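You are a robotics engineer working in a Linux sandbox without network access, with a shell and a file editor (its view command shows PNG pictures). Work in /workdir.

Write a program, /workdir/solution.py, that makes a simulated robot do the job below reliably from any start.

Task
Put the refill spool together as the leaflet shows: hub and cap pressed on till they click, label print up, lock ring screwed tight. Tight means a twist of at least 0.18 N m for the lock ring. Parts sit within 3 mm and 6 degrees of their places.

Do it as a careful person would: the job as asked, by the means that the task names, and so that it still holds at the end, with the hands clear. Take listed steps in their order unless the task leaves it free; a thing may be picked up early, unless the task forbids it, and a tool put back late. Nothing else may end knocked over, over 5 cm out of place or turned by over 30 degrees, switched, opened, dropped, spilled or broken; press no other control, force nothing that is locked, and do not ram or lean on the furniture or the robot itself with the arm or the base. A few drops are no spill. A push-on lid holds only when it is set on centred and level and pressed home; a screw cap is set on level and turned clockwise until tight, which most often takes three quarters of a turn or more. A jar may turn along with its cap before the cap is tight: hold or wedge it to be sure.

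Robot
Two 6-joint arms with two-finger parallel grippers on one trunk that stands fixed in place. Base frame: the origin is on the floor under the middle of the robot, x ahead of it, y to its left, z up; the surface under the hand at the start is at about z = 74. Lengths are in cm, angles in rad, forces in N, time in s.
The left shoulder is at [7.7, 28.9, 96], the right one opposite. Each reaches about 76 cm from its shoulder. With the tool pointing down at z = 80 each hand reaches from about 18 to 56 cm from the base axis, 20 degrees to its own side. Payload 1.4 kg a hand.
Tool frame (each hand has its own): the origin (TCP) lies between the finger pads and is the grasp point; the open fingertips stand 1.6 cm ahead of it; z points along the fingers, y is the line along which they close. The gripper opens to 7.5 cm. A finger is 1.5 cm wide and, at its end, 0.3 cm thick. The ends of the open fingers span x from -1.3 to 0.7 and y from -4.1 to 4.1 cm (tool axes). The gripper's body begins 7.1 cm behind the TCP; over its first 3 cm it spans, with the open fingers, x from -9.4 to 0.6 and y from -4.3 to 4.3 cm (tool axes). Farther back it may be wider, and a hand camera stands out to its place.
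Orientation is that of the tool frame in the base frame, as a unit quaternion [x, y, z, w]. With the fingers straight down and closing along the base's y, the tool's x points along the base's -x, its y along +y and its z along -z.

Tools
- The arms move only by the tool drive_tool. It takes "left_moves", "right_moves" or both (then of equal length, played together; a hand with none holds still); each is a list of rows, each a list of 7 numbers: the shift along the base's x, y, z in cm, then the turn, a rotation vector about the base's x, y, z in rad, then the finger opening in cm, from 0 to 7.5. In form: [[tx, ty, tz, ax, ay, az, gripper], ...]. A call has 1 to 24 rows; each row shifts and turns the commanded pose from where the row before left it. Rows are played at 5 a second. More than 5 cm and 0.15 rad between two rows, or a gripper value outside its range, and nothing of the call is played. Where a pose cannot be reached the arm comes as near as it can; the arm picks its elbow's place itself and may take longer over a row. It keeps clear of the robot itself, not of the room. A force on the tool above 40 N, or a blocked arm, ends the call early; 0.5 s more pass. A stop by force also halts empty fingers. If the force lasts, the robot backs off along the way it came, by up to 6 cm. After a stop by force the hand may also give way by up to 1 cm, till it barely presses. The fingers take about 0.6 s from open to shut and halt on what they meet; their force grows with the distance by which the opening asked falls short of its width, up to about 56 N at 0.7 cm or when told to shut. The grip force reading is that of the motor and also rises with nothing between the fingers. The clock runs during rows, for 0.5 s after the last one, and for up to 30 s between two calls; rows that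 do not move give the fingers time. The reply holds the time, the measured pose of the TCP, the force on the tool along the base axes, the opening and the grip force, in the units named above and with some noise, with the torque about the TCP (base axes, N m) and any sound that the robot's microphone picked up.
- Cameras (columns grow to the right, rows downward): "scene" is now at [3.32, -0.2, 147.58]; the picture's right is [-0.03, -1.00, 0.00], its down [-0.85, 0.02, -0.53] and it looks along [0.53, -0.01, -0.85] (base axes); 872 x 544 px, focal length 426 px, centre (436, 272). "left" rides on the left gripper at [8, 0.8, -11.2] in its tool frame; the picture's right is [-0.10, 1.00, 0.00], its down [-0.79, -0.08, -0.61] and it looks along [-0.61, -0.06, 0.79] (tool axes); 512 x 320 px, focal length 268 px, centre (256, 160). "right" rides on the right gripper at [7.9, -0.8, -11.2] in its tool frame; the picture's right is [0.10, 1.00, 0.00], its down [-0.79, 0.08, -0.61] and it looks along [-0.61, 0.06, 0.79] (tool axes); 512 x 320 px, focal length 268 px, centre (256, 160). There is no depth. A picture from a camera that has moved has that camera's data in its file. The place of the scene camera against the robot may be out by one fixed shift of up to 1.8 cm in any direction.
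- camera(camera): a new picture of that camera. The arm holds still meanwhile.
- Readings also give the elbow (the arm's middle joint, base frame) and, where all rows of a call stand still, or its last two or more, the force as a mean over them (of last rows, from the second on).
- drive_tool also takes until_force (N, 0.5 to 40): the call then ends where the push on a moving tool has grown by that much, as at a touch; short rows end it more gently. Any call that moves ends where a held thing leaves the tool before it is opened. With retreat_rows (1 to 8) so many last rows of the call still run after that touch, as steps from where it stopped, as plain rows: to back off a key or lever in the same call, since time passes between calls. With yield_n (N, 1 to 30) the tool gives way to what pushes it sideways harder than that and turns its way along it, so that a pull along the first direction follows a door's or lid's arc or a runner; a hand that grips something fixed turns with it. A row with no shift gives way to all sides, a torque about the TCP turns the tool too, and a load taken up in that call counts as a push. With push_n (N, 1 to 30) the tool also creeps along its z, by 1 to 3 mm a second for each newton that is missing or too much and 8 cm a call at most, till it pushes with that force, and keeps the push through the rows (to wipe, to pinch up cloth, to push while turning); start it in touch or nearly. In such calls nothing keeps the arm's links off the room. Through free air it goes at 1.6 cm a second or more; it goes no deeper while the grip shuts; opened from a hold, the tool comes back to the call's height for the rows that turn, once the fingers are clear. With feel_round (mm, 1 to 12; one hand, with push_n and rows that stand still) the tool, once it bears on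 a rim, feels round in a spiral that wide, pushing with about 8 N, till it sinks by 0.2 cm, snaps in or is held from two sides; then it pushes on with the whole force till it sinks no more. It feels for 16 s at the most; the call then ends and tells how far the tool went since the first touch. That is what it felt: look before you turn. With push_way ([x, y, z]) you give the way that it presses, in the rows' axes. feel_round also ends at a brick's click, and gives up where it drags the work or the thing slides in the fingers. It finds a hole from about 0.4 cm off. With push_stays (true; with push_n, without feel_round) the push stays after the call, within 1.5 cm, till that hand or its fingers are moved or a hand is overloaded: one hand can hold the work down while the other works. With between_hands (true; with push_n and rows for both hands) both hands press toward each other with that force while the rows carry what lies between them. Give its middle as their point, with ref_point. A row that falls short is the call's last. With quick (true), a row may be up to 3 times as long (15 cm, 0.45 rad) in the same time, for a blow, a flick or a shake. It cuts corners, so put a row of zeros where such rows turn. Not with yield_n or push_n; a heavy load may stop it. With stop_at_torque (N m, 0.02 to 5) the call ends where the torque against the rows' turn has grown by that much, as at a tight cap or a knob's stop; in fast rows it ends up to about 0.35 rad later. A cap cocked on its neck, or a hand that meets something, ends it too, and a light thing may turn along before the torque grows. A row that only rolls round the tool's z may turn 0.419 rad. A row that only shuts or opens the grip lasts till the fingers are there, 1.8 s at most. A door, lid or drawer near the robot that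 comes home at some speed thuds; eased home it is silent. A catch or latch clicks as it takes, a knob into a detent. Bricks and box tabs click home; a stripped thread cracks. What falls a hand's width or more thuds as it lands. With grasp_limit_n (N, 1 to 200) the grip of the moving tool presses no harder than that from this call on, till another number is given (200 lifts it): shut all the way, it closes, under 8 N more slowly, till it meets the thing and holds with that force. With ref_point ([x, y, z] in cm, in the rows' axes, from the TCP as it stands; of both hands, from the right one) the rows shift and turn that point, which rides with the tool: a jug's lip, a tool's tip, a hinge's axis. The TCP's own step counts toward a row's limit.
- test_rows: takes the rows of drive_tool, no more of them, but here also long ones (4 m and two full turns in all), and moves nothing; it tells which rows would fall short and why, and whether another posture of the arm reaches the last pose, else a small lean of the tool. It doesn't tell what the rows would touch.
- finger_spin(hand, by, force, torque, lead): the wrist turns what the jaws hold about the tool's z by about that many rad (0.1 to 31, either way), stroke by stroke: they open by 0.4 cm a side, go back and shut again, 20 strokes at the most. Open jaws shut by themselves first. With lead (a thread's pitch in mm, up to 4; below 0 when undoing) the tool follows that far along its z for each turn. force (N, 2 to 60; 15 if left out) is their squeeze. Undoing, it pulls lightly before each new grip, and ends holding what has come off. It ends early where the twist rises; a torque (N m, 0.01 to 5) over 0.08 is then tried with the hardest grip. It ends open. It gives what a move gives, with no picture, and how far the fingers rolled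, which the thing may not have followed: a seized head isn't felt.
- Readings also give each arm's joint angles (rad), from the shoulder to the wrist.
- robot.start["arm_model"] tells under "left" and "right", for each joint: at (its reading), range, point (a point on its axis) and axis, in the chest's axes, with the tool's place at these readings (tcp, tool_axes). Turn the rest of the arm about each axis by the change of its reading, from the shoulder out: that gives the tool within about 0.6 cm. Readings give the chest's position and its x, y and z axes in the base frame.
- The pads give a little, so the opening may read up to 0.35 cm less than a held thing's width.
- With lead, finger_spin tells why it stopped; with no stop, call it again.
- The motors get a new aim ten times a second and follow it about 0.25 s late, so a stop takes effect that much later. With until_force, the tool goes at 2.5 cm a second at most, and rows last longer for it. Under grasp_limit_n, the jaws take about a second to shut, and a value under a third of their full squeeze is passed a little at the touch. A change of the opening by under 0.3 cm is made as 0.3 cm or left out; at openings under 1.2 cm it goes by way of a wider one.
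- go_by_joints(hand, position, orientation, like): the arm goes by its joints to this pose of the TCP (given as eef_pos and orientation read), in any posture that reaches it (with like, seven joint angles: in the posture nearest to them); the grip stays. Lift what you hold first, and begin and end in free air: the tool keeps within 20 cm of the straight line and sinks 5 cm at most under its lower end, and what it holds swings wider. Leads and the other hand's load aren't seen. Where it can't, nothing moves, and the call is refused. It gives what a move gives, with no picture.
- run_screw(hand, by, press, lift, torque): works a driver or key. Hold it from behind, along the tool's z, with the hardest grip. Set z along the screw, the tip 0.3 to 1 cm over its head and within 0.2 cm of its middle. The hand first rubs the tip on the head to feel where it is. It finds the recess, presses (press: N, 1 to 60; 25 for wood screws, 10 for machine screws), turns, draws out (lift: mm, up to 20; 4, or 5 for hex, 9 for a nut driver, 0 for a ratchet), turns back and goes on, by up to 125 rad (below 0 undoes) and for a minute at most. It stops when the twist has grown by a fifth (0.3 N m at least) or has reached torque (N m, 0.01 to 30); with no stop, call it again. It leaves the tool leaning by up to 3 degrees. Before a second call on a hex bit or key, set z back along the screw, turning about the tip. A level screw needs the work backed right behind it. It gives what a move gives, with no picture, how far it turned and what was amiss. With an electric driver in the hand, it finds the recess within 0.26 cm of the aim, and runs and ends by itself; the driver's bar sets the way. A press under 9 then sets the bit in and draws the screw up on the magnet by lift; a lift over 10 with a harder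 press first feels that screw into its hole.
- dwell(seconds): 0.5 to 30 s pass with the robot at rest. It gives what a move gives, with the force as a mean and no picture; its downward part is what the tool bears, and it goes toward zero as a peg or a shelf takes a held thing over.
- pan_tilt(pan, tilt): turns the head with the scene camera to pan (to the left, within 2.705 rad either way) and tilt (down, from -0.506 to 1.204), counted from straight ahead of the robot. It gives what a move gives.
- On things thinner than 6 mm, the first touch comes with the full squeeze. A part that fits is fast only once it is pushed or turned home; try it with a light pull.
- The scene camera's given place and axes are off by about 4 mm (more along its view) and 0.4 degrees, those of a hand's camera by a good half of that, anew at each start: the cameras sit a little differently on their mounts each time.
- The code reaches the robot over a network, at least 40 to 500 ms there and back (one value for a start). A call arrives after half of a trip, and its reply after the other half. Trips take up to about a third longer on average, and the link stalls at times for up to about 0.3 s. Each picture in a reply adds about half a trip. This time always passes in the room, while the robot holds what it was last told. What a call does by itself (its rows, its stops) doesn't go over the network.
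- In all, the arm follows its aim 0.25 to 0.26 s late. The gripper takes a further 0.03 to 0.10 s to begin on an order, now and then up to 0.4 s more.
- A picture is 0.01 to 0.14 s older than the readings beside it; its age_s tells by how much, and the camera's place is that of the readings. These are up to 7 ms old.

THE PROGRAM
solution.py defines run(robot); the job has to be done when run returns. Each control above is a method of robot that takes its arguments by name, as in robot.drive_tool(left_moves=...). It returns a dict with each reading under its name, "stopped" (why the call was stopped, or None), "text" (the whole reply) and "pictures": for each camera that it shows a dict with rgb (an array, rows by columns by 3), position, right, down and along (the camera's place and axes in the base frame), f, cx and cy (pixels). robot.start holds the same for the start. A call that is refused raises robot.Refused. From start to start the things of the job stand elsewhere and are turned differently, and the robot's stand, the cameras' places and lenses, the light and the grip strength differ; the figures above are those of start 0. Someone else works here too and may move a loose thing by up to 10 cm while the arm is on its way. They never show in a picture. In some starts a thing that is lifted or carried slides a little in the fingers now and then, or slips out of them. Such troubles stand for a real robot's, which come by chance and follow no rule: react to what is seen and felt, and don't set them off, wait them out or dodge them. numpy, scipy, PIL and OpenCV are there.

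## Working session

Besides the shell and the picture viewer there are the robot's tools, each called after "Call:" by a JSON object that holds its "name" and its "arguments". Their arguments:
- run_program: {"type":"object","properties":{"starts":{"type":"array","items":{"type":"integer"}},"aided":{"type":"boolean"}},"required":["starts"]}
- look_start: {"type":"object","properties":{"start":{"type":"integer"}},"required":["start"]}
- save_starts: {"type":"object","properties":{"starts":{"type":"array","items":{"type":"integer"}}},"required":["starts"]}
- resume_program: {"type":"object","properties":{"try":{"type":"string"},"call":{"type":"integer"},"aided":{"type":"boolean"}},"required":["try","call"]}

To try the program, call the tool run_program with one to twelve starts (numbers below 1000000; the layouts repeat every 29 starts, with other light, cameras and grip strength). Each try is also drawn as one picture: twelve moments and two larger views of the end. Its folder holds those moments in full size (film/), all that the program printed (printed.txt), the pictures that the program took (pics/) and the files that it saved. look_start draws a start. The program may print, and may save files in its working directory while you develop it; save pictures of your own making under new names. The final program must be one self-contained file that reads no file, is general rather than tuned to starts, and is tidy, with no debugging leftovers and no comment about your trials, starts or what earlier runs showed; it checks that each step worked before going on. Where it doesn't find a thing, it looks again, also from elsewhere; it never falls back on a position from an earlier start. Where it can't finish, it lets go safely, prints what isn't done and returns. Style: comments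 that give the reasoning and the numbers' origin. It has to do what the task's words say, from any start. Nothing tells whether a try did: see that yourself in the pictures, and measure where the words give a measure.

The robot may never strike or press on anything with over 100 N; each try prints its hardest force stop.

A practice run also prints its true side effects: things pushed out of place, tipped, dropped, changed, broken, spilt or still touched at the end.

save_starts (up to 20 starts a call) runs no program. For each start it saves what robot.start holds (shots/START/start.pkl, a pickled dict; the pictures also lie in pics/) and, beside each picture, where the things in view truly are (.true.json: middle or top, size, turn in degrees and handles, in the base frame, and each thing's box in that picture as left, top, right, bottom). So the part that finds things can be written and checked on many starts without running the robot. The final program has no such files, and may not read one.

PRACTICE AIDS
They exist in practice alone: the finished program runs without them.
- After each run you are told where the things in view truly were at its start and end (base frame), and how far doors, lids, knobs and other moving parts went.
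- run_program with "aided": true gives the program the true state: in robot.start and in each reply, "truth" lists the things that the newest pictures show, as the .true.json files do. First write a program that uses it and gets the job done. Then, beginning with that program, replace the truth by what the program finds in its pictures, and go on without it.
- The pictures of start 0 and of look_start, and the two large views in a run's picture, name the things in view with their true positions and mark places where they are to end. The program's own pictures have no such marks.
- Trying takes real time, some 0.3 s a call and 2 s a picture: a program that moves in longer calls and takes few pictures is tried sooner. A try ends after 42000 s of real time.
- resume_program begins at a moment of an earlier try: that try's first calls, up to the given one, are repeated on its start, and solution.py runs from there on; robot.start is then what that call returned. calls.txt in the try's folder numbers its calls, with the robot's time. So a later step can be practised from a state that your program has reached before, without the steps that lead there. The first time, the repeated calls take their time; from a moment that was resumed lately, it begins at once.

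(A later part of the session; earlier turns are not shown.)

View /tmp/s1.png

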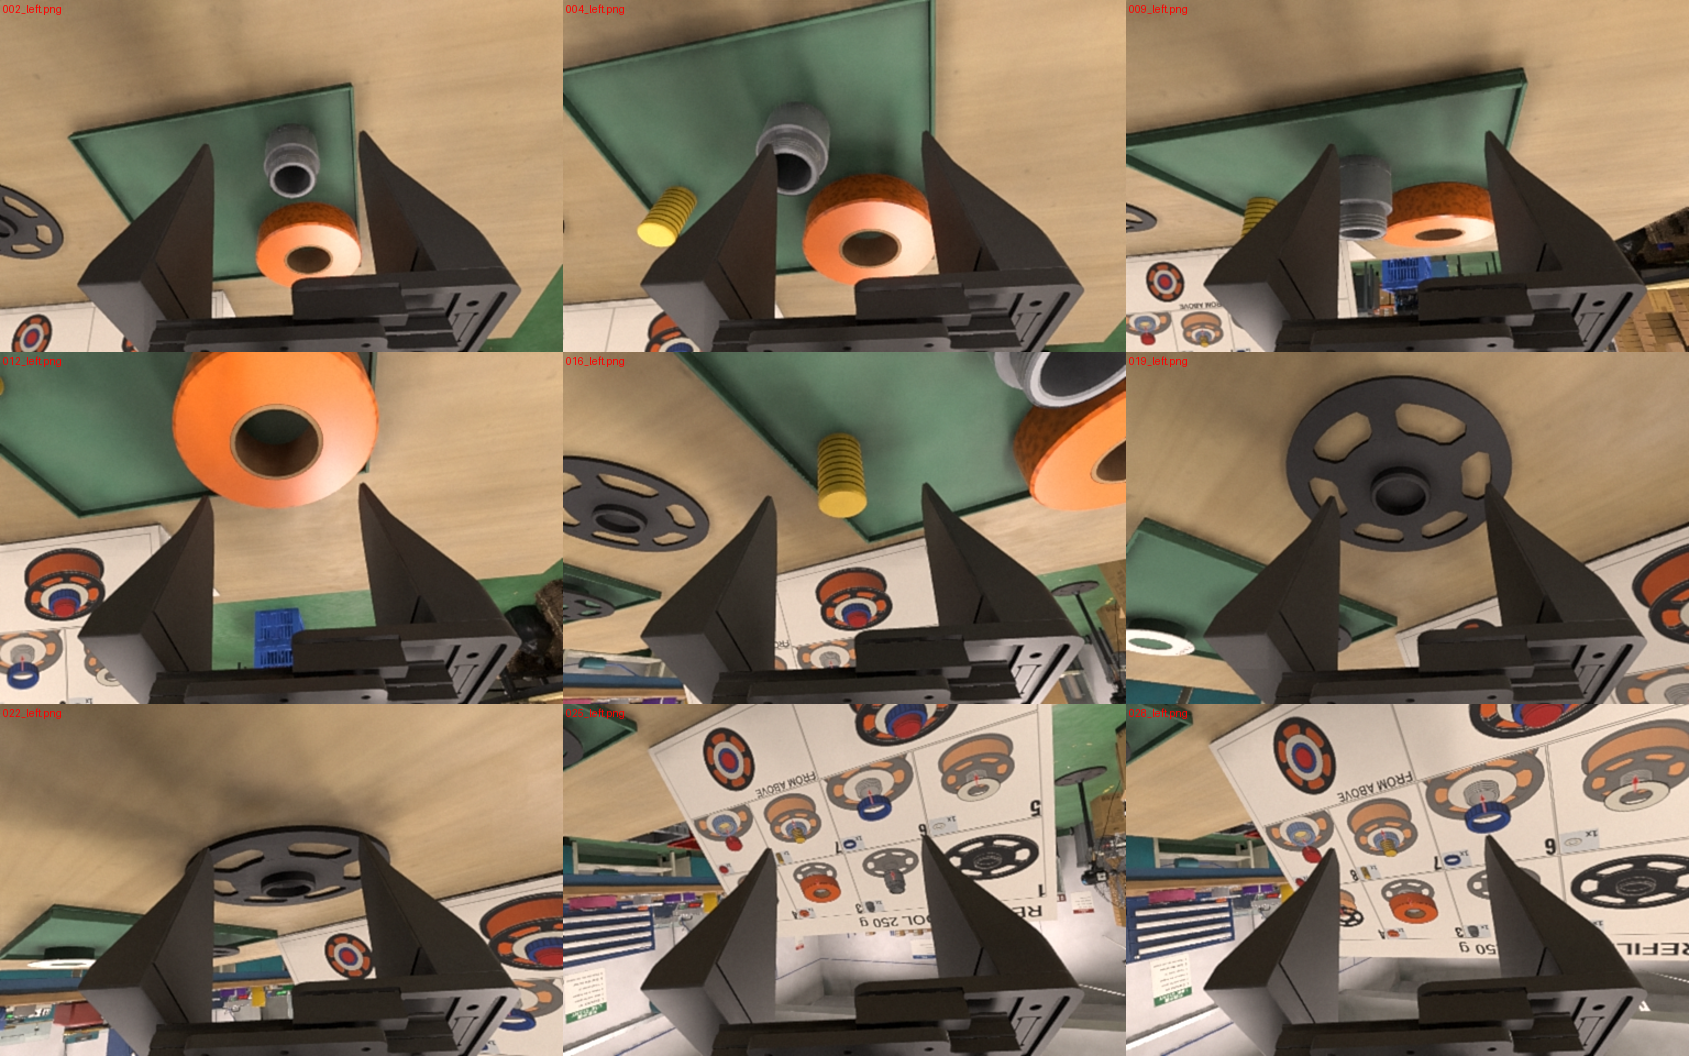

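View /tmp/s2.png

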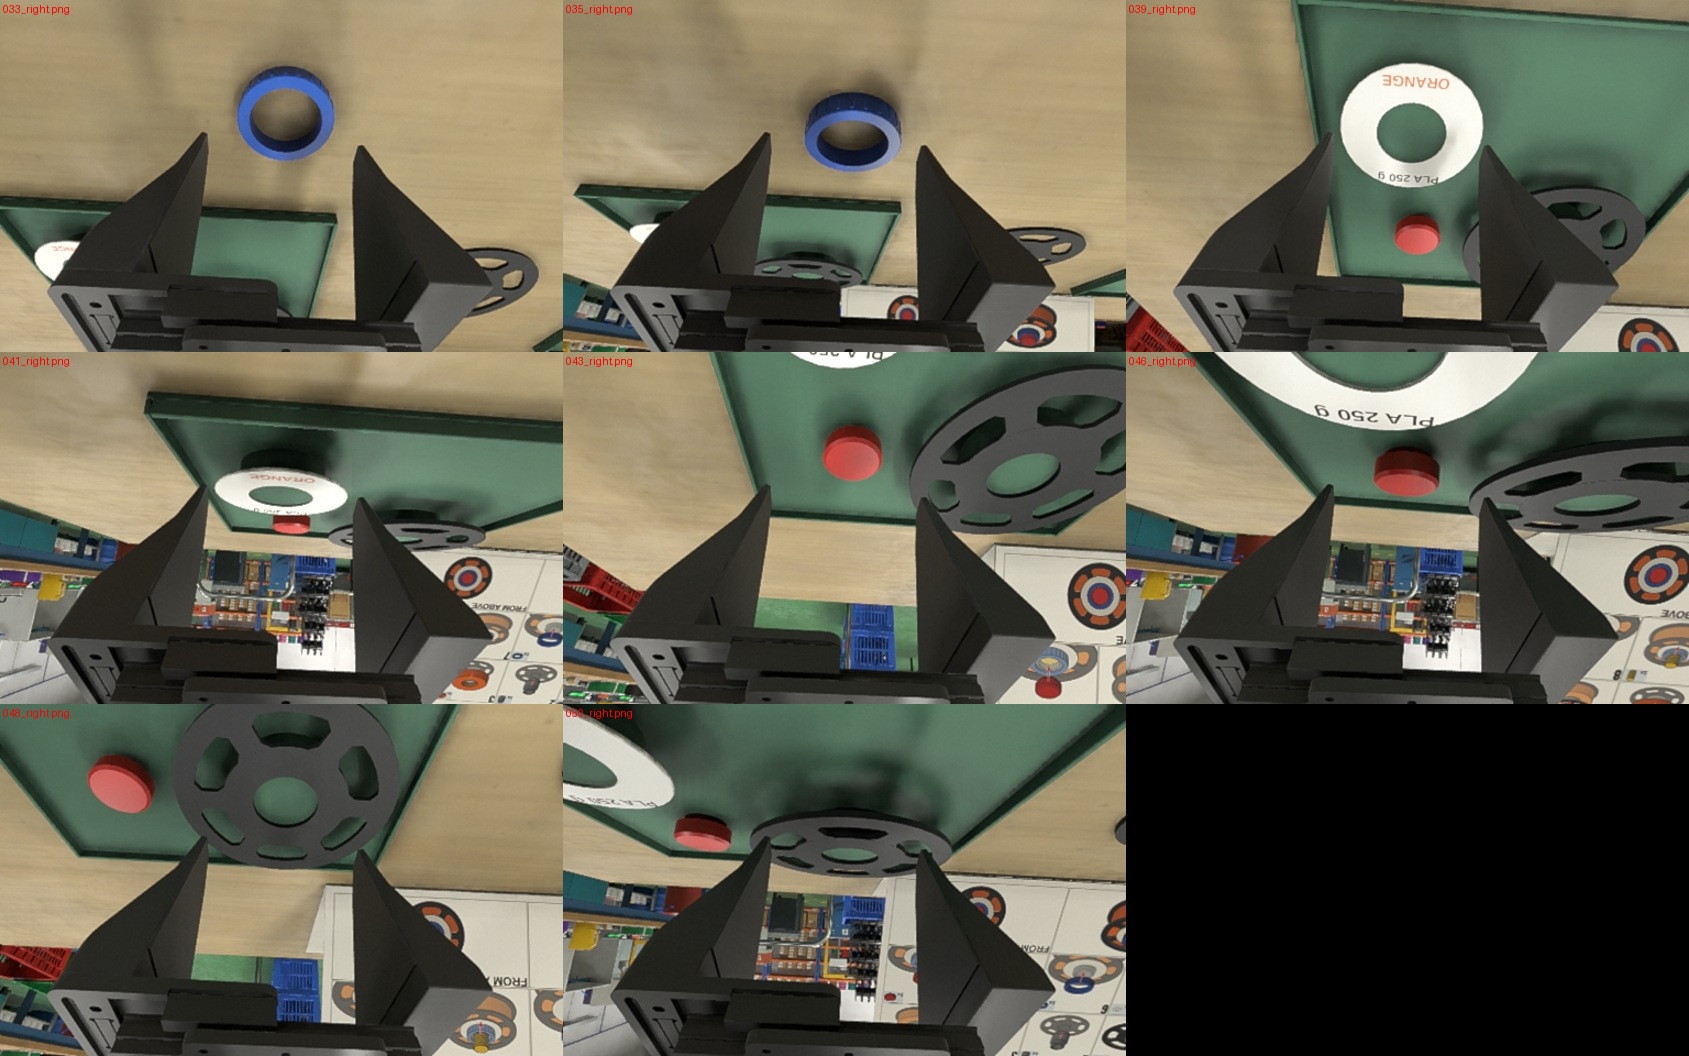

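```bash
cd /workdir; cat > /tmp/a.py <<'E'
from PIL import Image
d='runs/004_start6/pics/'
items=[('028_left',(130,0,512,200),4),]
im=Image.open(d+'028_left.png').crop((70,0,512,230)).rotate(180).resize((442*3,230*3),Image.LANCZOS)
W=Image.new('RGB',(1400,690+400))
W.paste(im,(0,0))
for j,(n,b) in enumerate([('009_left',(170,125,270,225)),('004_left',(160,85,260,185)),('019_left',(205,85,295,175)),('046_right',(210,65,300,155))]):
    W.paste(Image.open(d+n+'.png').crop(b).rotate(180).resize((350,350),Image.LANCZOS),(j*350,700))
W.save('/tmp/z.png')
E
python3 /tmp/a.py
```

```text
(no output)
```

View /tmp/z.png

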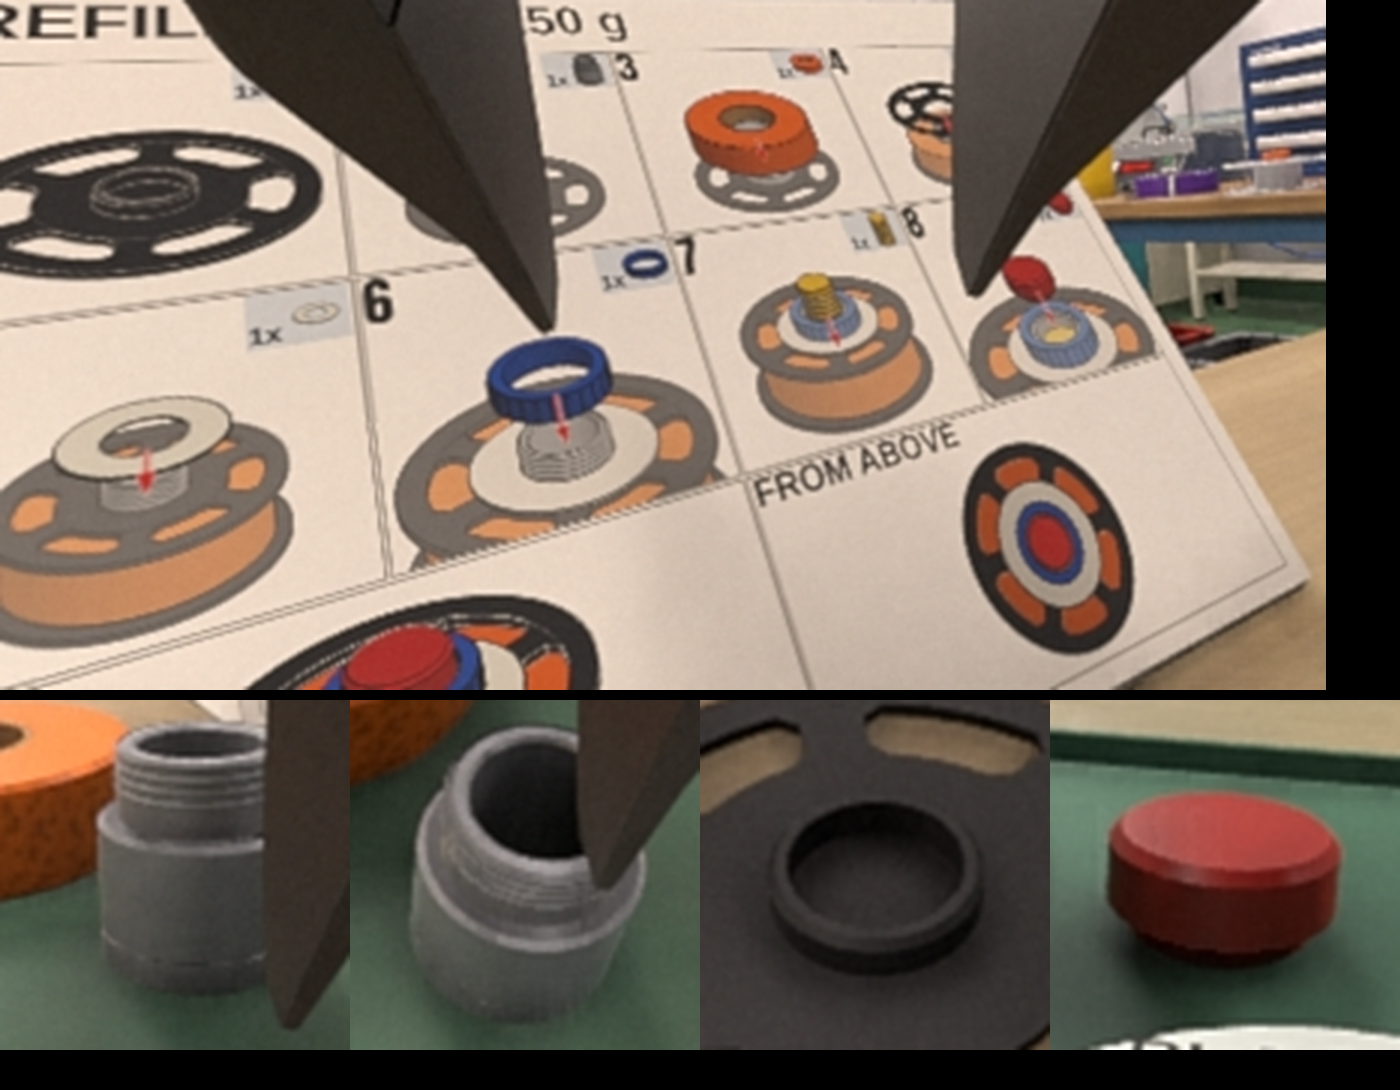

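```bash
cd /workdir; cat > solution.py <<'E'
import numpy as np, pickle, time, os, sys
from scipy.spatial.transform import Rotation as Rot
def ori(yaw, tilt):
    R0=np.diag([-1.,1,-1])
    return Rot.from_euler('z',yaw).as_matrix()@Rot.from_euler('y',-tilt).as_matrix()@R0
def run(robot):
    st=[robot.start]; log=[]
    hand='left'
    r=st[0]
    cmd=[np.array(r[hand+'_eef_pos']),Rot.from_quat(r[hand+'_orientation']).as_matrix()]
    def rows(rs,tag='',**k):
        r=robot.drive_tool(**{hand+'_moves':[list(map(float,x)) for x in rs]},**k)
        for x in rs:
            cmd[0]=cmd[0]+x[:3]; cmd[1]=Rot.from_rotvec(x[3:6]).as_matrix()@cmd[1]
        st[0]=r
        R1=Rot.from_quat(r[hand+'_orientation']).as_matrix()
        print(tag,np.round(cmd[0],2),'err',np.round(np.array(r[hand+'_eef_pos'])-cmd[0],2),np.round(np.degrees(Rot.from_matrix(R1@cmd[1].T).as_rotvec()),1),r['stopped'],r[hand+'_wrist_force'],r['time_s'])
    def go(p,R,g=7.5,tag='go'):
        d=np.array(p)-cmd[0]; w=Rot.from_matrix(R@cmd[1].T).as_rotvec()
        n=int(max(np.linalg.norm(d)/3,np.linalg.norm(w)/.12))+1
        rows([[*(d/n),*(w/n),g]]*n,tag)
    def pic(c='left'):
        r=robot.camera(camera=c); log.append((st[0],r))
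    R=ori(-.42,0)
    go([46,12,84],R); pic()
    for i in range(2): rows([[0,0,0,0,0,0,7.5]],'zero')
    for ax in range(3):
        for s in (1,1,1,1,-1,-1,-1,-1,-1):
            d=[0]*6+[7.5]; d[ax]=.15*s
            rows([d],f'ax{ax} {s}')
            if s<0 or ax==0: pic()
    for k in range(2):
        for z in (81,79,84): go([46,12,z],R); pic()
        # decaying wiggle
        rs=[]; prev=np.zeros(3)
        for i,a in enumerate((.7,.6,.5,.4,.3,.2,.12,.06,0)):
            cur=a*(-1)**i*np.array([1,1,1.]); rs.append([*(cur-prev),0,0,0,7.5]); prev=cur
        rows(rs,'wiggle'); pic()
    for yaw,tilt in ((-1.2,0),(0.4,0),(-.42,.3),(-.42,-.2),(-.42,0)):
        go([46,12,82],ori(yaw,tilt)); pic()
    for g in (6,5,4,3,2,1,0):
        go([46,12,82],R,g); pic()
    pickle.dump(log,open('log.pkl','wb'))
E
```

```text
(no output)
```

Call:
{"name": "run_program", "arguments": {"starts": [7], "aided": true}}

```text
start 7: the program ran to its end; ended at 56 s after 90 calls; force stops 0; side effects: none; picture: runs/005_start7/film.png
truly, at the start (base frame, cm): lower flange middle [45.8, 11.7, 74.6], turned -74.0 degrees; filament refill middle [51.2, 50.6, 76.2], turned -98.0 degrees; upper flange middle [53.6, -8.2, 76.4], turned -86.0 degrees; label ring middle [44.3, -20.9, 76.3], turned -86.0 degrees; desiccant cartridge middle [53.4, 30.0, 76.4], turned 41.0 degrees; refill hub middle [29.4, 35.7, 76.8], turned 6.0 degrees; lock ring middle [41.9, -4.4, 75.1], turned 153.0 degrees; hub cap middle [49.5, -30.9, 74.9], turned 3.0 degrees; refill tray middle [52.9, 46.1, 74.6], turned -88.0 degrees; flange tray middle [50.0, -13.3, 75.1], turned -86.0 degrees
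truly, at the end (base frame, cm): lower flange middle [45.8, 11.7, 74.6], turned -74.0 degrees; filament refill middle [51.2, 50.6, 76.2], turned -98.0 degrees; upper flange middle [53.6, -8.2, 76.4], turned -86.0 degrees; label ring middle [44.3, -20.9, 76.3], turned -86.0 degrees; desiccant cartridge middle [53.4, 30.0, 76.4], turned 41.0 degrees; refill hub middle [29.4, 35.7, 76.8], turned 6.0 degrees; lock ring middle [41.9, -4.4, 75.1], turned 153.0 degrees; hub cap middle [49.5, -30.9, 74.9], turned 3.0 degrees; flange tray middle [50.0, -13.3, 75.1], turned -86.0 degrees; refill spool leaflet middle [77.5, 15.0, 87.3], turned -90.0 degrees; refill tray middle [52.9, 46.1, 74.6], turned -88.0 degrees
.8 -0.1] None [-1.0, 0.3, -0.6] 20.1
ax2 1 [45.85 11.85 84.3 ] err [-0.11  0.12 -0.54] [ 0.1  0.7 -0.2] None [-0.9, 1.9, -0.6] 20.9
ax2 1 [45.85 11.85 84.45] err [-0.11  0.13 -0.67] [ 0.1  0.7 -0.2] None [-0.6, 0.6, -1.0] 21.7
ax2 1 [45.85 11.85 84.6 ] err [-0.02  0.09 -0.43] [ 0.   0.7 -0.2] None [0.4, 0.9, -0.3] 22.4
ax2 -1 [45.85 11.85 84.45] err [ 0.05  0.17 -0.27] [ 0.   0.6 -0.1] None [2.4, -0.8, -0.2] 23.2
ax2 -1 [45.85 11.85 84.3 ] err [ 0.02  0.09 -0.15] [ 0.   0.6 -0.2] None [1.2, -0.1, -0.2] 24.1
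ax2 -1 [45.85 11.85 84.15] err [ 0.06  0.07 -0.05] [-0.   0.5 -0.2] None [1.7, 0.5, -1.0] 25.0
ax2 -1 [45.85 11.85 84.  ] err [0.08 0.04 0.1 ] [-0.   0.4 -0.2] None [1.1, 0.7, 0.0] 25.9
ax2 -1 [45.85 11.85 83.85] err [-0.02  0.08  0.  ] [ 0.   0.6 -0.2] None [1.2, 0.4, 0.2] 26.8
go [46. 12. 81.] err [ 0.35 -0.2   0.77] [-0.5 -0.7 -0.1] None [0.1, 0.3, 0.8] 27.6
go [46. 12. 79.] err [ 0.31 -0.2   0.63] [-0.4 -0.4  0.1] None [0.2, 0.4, 0.5] 28.5
go [46. 12. 84.] err [-0.35  0.06 -0.96] [ 0.4  1.3 -0.1] None [-0.2, -0.1, -0.9] 29.6
wiggle [46. 12. 84.] err [-0.11 -0.06 -0.54] [ 0.2  0.9 -0.1] None [1.4, -0.3, -0.4] 32.1
go [46. 12. 81.] err [ 0.37 -0.26  0.87] [-0.5 -0.8 -0.1] None [2.3, -2.0, 0.1] 33.0
go [46. 12. 79.] err [ 0.06 -0.2   0.64] [-0.4 -0.4 -0.1] None [-0.3, -0.4, 0.5] 33.9
go [46. 12. 84.] err [-0.51  0.05 -1.02] [ 0.4  1.3 -0.2] None [2.5, -0.9, -0.4] 34.9
wiggle [46. 12. 84.] err [-0.2  -0.05 -0.45] [ 0.3  0.8 -0.1] None [0.7, 0.3, -0.5] 37.4
go [46. 12. 82.] err [-0.07  0.21 -0.52] [0.4 0.7 0.5] None [4.1, -2.2, -0.4] 39.5
go [46. 12. 82.] err [-0.23 -0.05 -0.7 ] [ 0.4  1.1 -0.8] None [-0.8, 0.3, -0.1] 43.0
go [46. 12. 82.] err [-0.12  0.22 -0.45] [0.8 0.7 0.7] None [2.9, -0.7, 0.3] 45.3
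go [46. 12. 82.] err [0.12 0.04 0.68] [-0.6 -2.4  0.2] None [-1.3, 1.2, 0.1] 47.0
go [46. 12. 82.] err [-0.38  0.24 -0.76] [ 0.3 -0.2  0.2] None [2.6, -0.7, -0.6] 48.0
go [46. 12. 82.] err [-0.39  0.25 -0.78] [ 0.3 -0.2  0.3] None [-0.2, 0.0, 0.0] 49.1
go [46. 12. 82.] err [-0.38  0.24 -0.76] [ 0.3 -0.2  0.2] None [0.8, 0.6, -0.1] 50.0
go [46. 12. 82.] err [-0.37  0.27 -0.76] [ 0.3 -0.2  0.2] None [-0.1, 0.5, -0.2] 51.1
go [46. 12. 82.] err [-0.37  0.25 -0.75] [ 0.3 -0.2  0.2] None [1.0, -0.1, -0.6] 52.2
go [46. 12. 82.] err [-0.36  0.27 -0.74] [ 0.2 -0.3  0.2] None [1.1, -0.8, -0.2] 53.2
go [46. 12. 82.] err [-0.36  0.24 -0.73] [ 0.2 -0.3  0.2] None [1.3, 0.4, 0.1] 54.3
go [46. 12. 82.] err [-0.35  0.26 -0.73] [ 0.2 -0.3  0.2] None [2.0, -1.3, 0.0] 55.4
```

```bash
cd /workdir; cat runs/*start7/printed.txt
```

```text
go [46. 12. 84.] err [0.15 0.09 0.34] [-0.4 -0.4  0.6] None [-4.0, 1.6, -1.0] 2.2
zero [46. 12. 84.] err [0.15 0.08 0.35] [-0.4 -0.4  0.6] None [-2.8, 2.4, -0.8] 3.1
zero [46. 12. 84.] err [0.16 0.08 0.35] [-0.4 -0.4  0.6] None [-1.7, 1.2, -1.3] 3.8
ax0 1 [46.15 12.   84.  ] err [ 0.15 -0.02  0.3 ] [-0.4 -0.4  0.6] None [-3.2, 0.8, -0.5] 4.6
ax0 1 [46.3 12.  84. ] err [ 0.08 -0.01  0.33] [-0.4 -0.4  0.4] None [-1.7, 0.0, -0.8] 5.5
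ax0 1 [46.45 12.   84.  ] err [ 0.   -0.01  0.35] [-0.3 -0.3  0.5] None [-4.3, 1.3, -0.1] 6.4
ax0 1 [46.6 12.  84. ] err [-0.07 -0.11  0.32] [-0.3 -0.3  0.5] None [-2.3, 0.9, -0.7] 7.3
ax0 -1 [46.45 12.   84.  ] err [ 0.08 -0.1   0.33] [-0.4 -0.4  0.4] None [-0.7, 0.2, 0.3] 8.2
ax0 -1 [46.3 12.  84. ] err [ 0.12 -0.06  0.22] [-0.2 -0.1  0.4] None [-0.9, 0.6, 0.1] 9.0
ax0 -1 [46.15 12.   84.  ] err [0.03 0.04 0.  ] [-0.1  0.2  0.3] None [1.2, -1.0, -0.8] 9.9
ax0 -1 [46. 12. 84.] err [-0.03  0.14 -0.25] [0.1 0.7 0.4] None [1.9, -0.3, 0.2] 10.8
ax0 -1 [45.85 12.   84.  ] err [-0.03  0.19 -0.42] [0.2 1.  0.4] None [2.2, -0.7, 0.1] 11.7
ax1 1 [45.85 12.15 84.  ] err [-0.08  0.07 -0.5 ] [0.2 1.  0.4] None [2.2, -1.5, 0.7] 12.6
ax1 1 [45.85 12.3  84.  ] err [-0.09  0.   -0.54] [0.2 1.1 0.3] None [2.5, -0.4, 0.0] 13.4
ax1 1 [45.85 12.45 84.  ] err [-0.14 -0.07 -0.58] [0.3 1.2 0.3] None [2.2, -0.8, 0.0] 14.1
ax1 1 [45.85 12.6  84.  ] err [-0.23 -0.08 -0.63] [0.3 1.2 0.3] None [2.8, -1.9, -0.3] 14.9
ax1 -1 [45.85 12.45 84.  ] err [-0.25  0.04 -0.6 ] [0.4 1.3 0.2] None [1.2, 0.4, -0.3] 15.7
ax1 -1 [45.85 12.3  84.  ] err [-0.28  0.04 -0.6 ] [0.4 1.2 0.1] None [0.5, -0.2, -0.2] 16.6
ax1 -1 [45.85 12.15 84.  ] err [-0.28  0.19 -0.59] [0.4 1.2 0.1] None [0.3, -0.3, -1.6] 17.5
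ax1 -1 [45.85 12.   84.  ] err [-0.23  0.3  -0.52] [0.4 1.2 0.1] None [0.1, 0.1, -1.0] 18.3
ax1 -1 [45.85 11.85 84.  ] err [-0.15  0.29 -0.43] [ 0.2  0.8 -0.1] None [0.5, 0.7, -0.4] 19.2
ax2 1 [45.85 11.85 84.15] err [-0.16  0.27 -0.56] [ 0.2  0.8 -0.1] None [-1.0, 0.3, -0.6] 20.1
ax2 1 [45.85 11.85 84.3 ] err [-0.11  0.12 -0.54] [ 0.1  0.7 -0.2] None [-0.9, 1.9, -0.6] 20.9
ax2 1 [45.85 11.85 84.45] err [-0.11  0.13 -0.67] [ 0.1  0.7 -0.2] None [-0.6, 0.6, -1.0] 21.7
ax2 1 [45.85 11.85 84.6 ] err [-0.02  0.09 -0.43] [ 0.   0.7 -0.2] None [0.4, 0.9, -0.3] 22.4
ax2 -1 [45.85 11.85 84.45] err [ 0.05  0.17 -0.27] [ 0.   0.6 -0.1] None [2.4, -0.8, -0.2] 23.2
ax2 -1 [45.85 11.85 84.3 ] err [ 0.02  0.09 -0.15] [ 0.   0.6 -0.2] None [1.2, -0.1, -0.2] 24.1
ax2 -1 [45.85 11.85 84.15] err [ 0.06  0.07 -0.05] [-0.   0.5 -0.2] None [1.7, 0.5, -1.0] 25.0
ax2 -1 [45.85 11.85 84.  ] err [0.08 0.04 0.1 ] [-0.   0.4 -0.2] None [1.1, 0.7, 0.0] 25.9
ax2 -1 [45.85 11.85 83.85] err [-0.02  0.08  0.  ] [ 0.   0.6 -0.2] None [1.2, 0.4, 0.2] 26.8
go [46. 12. 81.] err [ 0.35 -0.2   0.77] [-0.5 -0.7 -0.1] None [0.1, 0.3, 0.8] 27.6
go [46. 12. 79.] err [ 0.31 -0.2   0.63] [-0.4 -0.4  0.1] None [0.2, 0.4, 0.5] 28.5
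go [46. 12. 84.] err [-0.35  0.06 -0.96] [ 0.4  1.3 -0.1] None [-0.2, -0.1, -0.9] 29.6
wiggle [46. 12. 84.] err [-0.11 -0.06 -0.54] [ 0.2  0.9 -0.1] None [1.4, -0.3, -0.4] 32.1
go [46. 12. 81.] err [ 0.37 -0.26  0.87] [-0.5 -0.8 -0.1] None [2.3, -2.0, 0.1] 33.0
go [46. 12. 79.] err [ 0.06 -0.2   0.64] [-0.4 -0.4 -0.1] None [-0.3, -0.4, 0.5] 33.9
go [46. 12. 84.] err [-0.51  0.05 -1.02] [ 0.4  1.3 -0.2] None [2.5, -0.9, -0.4] 34.9
wiggle [46. 12. 84.] err [-0.2  -0.05 -0.45] [ 0.3  0.8 -0.1] None [0.7, 0.3, -0.5] 37.4
go [46. 12. 82.] err [-0.07  0.21 -0.52] [0.4 0.7 0.5] None [4.1, -2.2, -0.4] 39.5
go [46. 12. 82.] err [-0.23 -0.05 -0.7 ] [ 0.4  1.1 -0.8] None [-0.8, 0.3, -0.1] 43.0
go [46. 12. 82.] err [-0.12  0.22 -0.45] [0.8 0.7 0.7] None [2.9, -0.7, 0.3] 45.3
go [46. 12. 82.] err [0.12 0.04 0.68] [-0.6 -2.4  0.2] None [-1.3, 1.2, 0.1] 47.0
go [46. 12. 82.] err [-0.38  0.24 -0.76] [ 0.3 -0.2  0.2] None [2.6, -0.7, -0.6] 48.0
go [46. 12. 82.] err [-0.39  0.25 -0.78] [ 0.3 -0.2  0.3] None [-0.2, 0.0, 0.0] 49.1
go [46. 12. 82.] err [-0.38  0.24 -0.76] [ 0.3 -0.2  0.2] None [0.8, 0.6, -0.1] 50.0
go [46. 12. 82.] err [-0.37  0.27 -0.76] [ 0.3 -0.2  0.2] None [-0.1, 0.5, -0.2] 51.1
go [46. 12. 82.] err [-0.37  0.25 -0.75] [ 0.3 -0.2  0.2] None [1.0, -0.1, -0.6] 52.2
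go [46. 12. 82.] err [-0.36  0.27 -0.74] [ 0.2 -0.3  0.2] None [1.1, -0.8, -0.2] 53.2
go [46. 12. 82.] err [-0.36  0.24 -0.73] [ 0.2 -0.3  0.2] None [1.3, 0.4, 0.1] 54.3
go [46. 12. 82.] err [-0.35  0.26 -0.73] [ 0.2 -0.3  0.2] None [2.0, -1.3, 0.0] 55.4
```

```bash
cd /workdir; cat > /tmp/a.py <<'E'
import pickle, json, numpy as np, cv2
from PIL import Image
log=pickle.load(open('runs/005_start7/log.pkl','rb'))
print(len(log), log[0][1].keys())
ims=[l[1]['pictures']['left']['rgb'] for l in log]
W=Image.new('RGB',(1536,960))
W.paste(Image.fromarray(ims[0]).crop((130,0,386,160)).resize((1024,640),Image.NEAREST),(0,0))
for j,k in enumerate((-7,-4,-1)): W.paste(Image.fromarray(ims[k]),(j*512,640))
W.paste(Image.fromarray(ims[-6]),(1024,0));W.paste(Image.fromarray(ims[-2]),(1024,320))
W.save('/tmp/z.png')
print([l[0]['left_opening'] for l in log[-8:]],[l[0]['left_grip_force'] for l in log[-8:]])
E
python3 /tmp/a.py
```

```text
40 dict_keys(['stopped', 'text', 'taken', 'truth', 'pictures'])
[7.51, 5.99, 5.0, 4.0, 3.01, 2.0, 1.01, 0.0] [0.1, 0.0, 0.0, 0.1, 0.1, 0.2, 0.0, 44.9]
```

View /tmp/z.png

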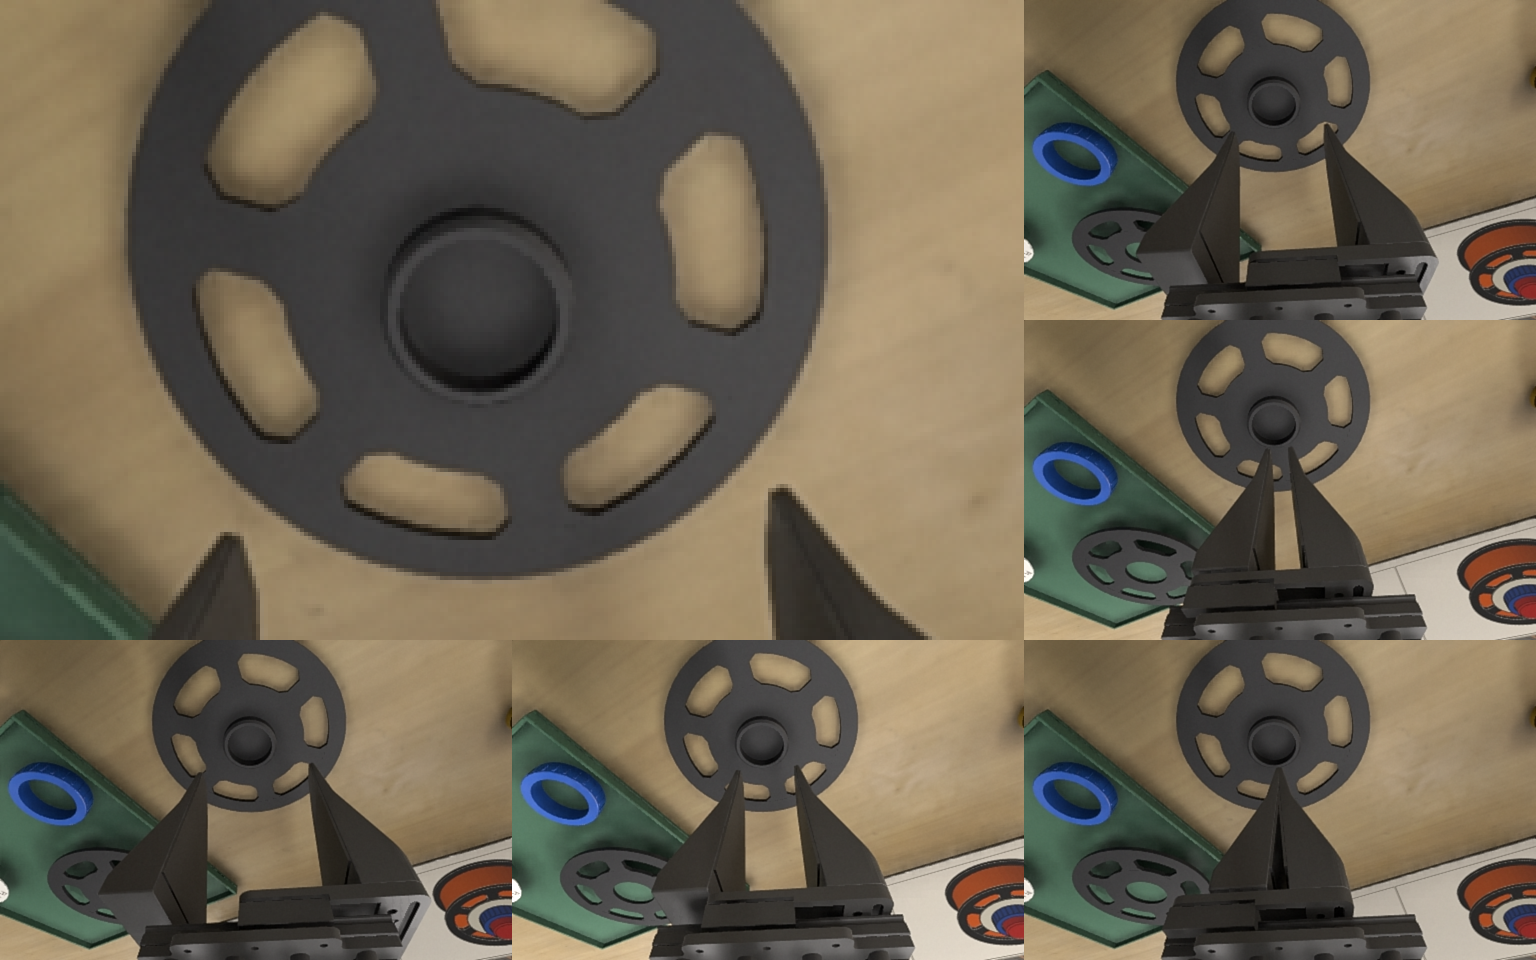

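```bash
cd /workdir; mkdir -p src; cat > /tmp/a.py <<'E'
import pickle, json, numpy as np, cv2
from scipy.optimize import least_squares
from scipy.spatial.transform import Rotation as Rot
from PIL import Image
log=pickle.load(open('runs/005_start7/log.pkl','rb'))
pic=log[-10][1]['pictures']['left']
im=pic['rgb'].astype(float)
m=((im[...,0]-im[...,2]<22)&(im.max(2)<110)).astype(np.uint8)
n,lab=cv2.connectedComponents(cv2.morphologyEx(m,cv2.MORPH_OPEN,np.ones((3,3))))
R=np.c_[pic['right'],pic['down'],pic['along']];p=pic['position']
# rectified top view with the read pose
for k in (-10,-9):
    pic=log[k][1]['pictures']['left'];R=np.c_[pic['right'],pic['down'],pic['along']];p=pic['position']
    g=np.linspace(-9,9,901)
    X,Y=np.meshgrid(45.8+g,11.7-g)
    P=np.stack([X,Y,0*X+74.4],-1)
    c=(P-p)@R
    uv=(pic['f']*c[...,:2]/c[...,2:]+[255.5,159.5]).astype(np.float32)
    o=cv2.remap(pic['rgb'],uv[...,0],uv[...,1],cv2.INTER_CUBIC)
    for t in range(0,901,50): o[t,::4]=255; o[::4,t]=255
    Image.fromarray(o).save(f'/tmp/z{-k}.png')
E
python3 /tmp/a.py
```

```text
(no output)
```

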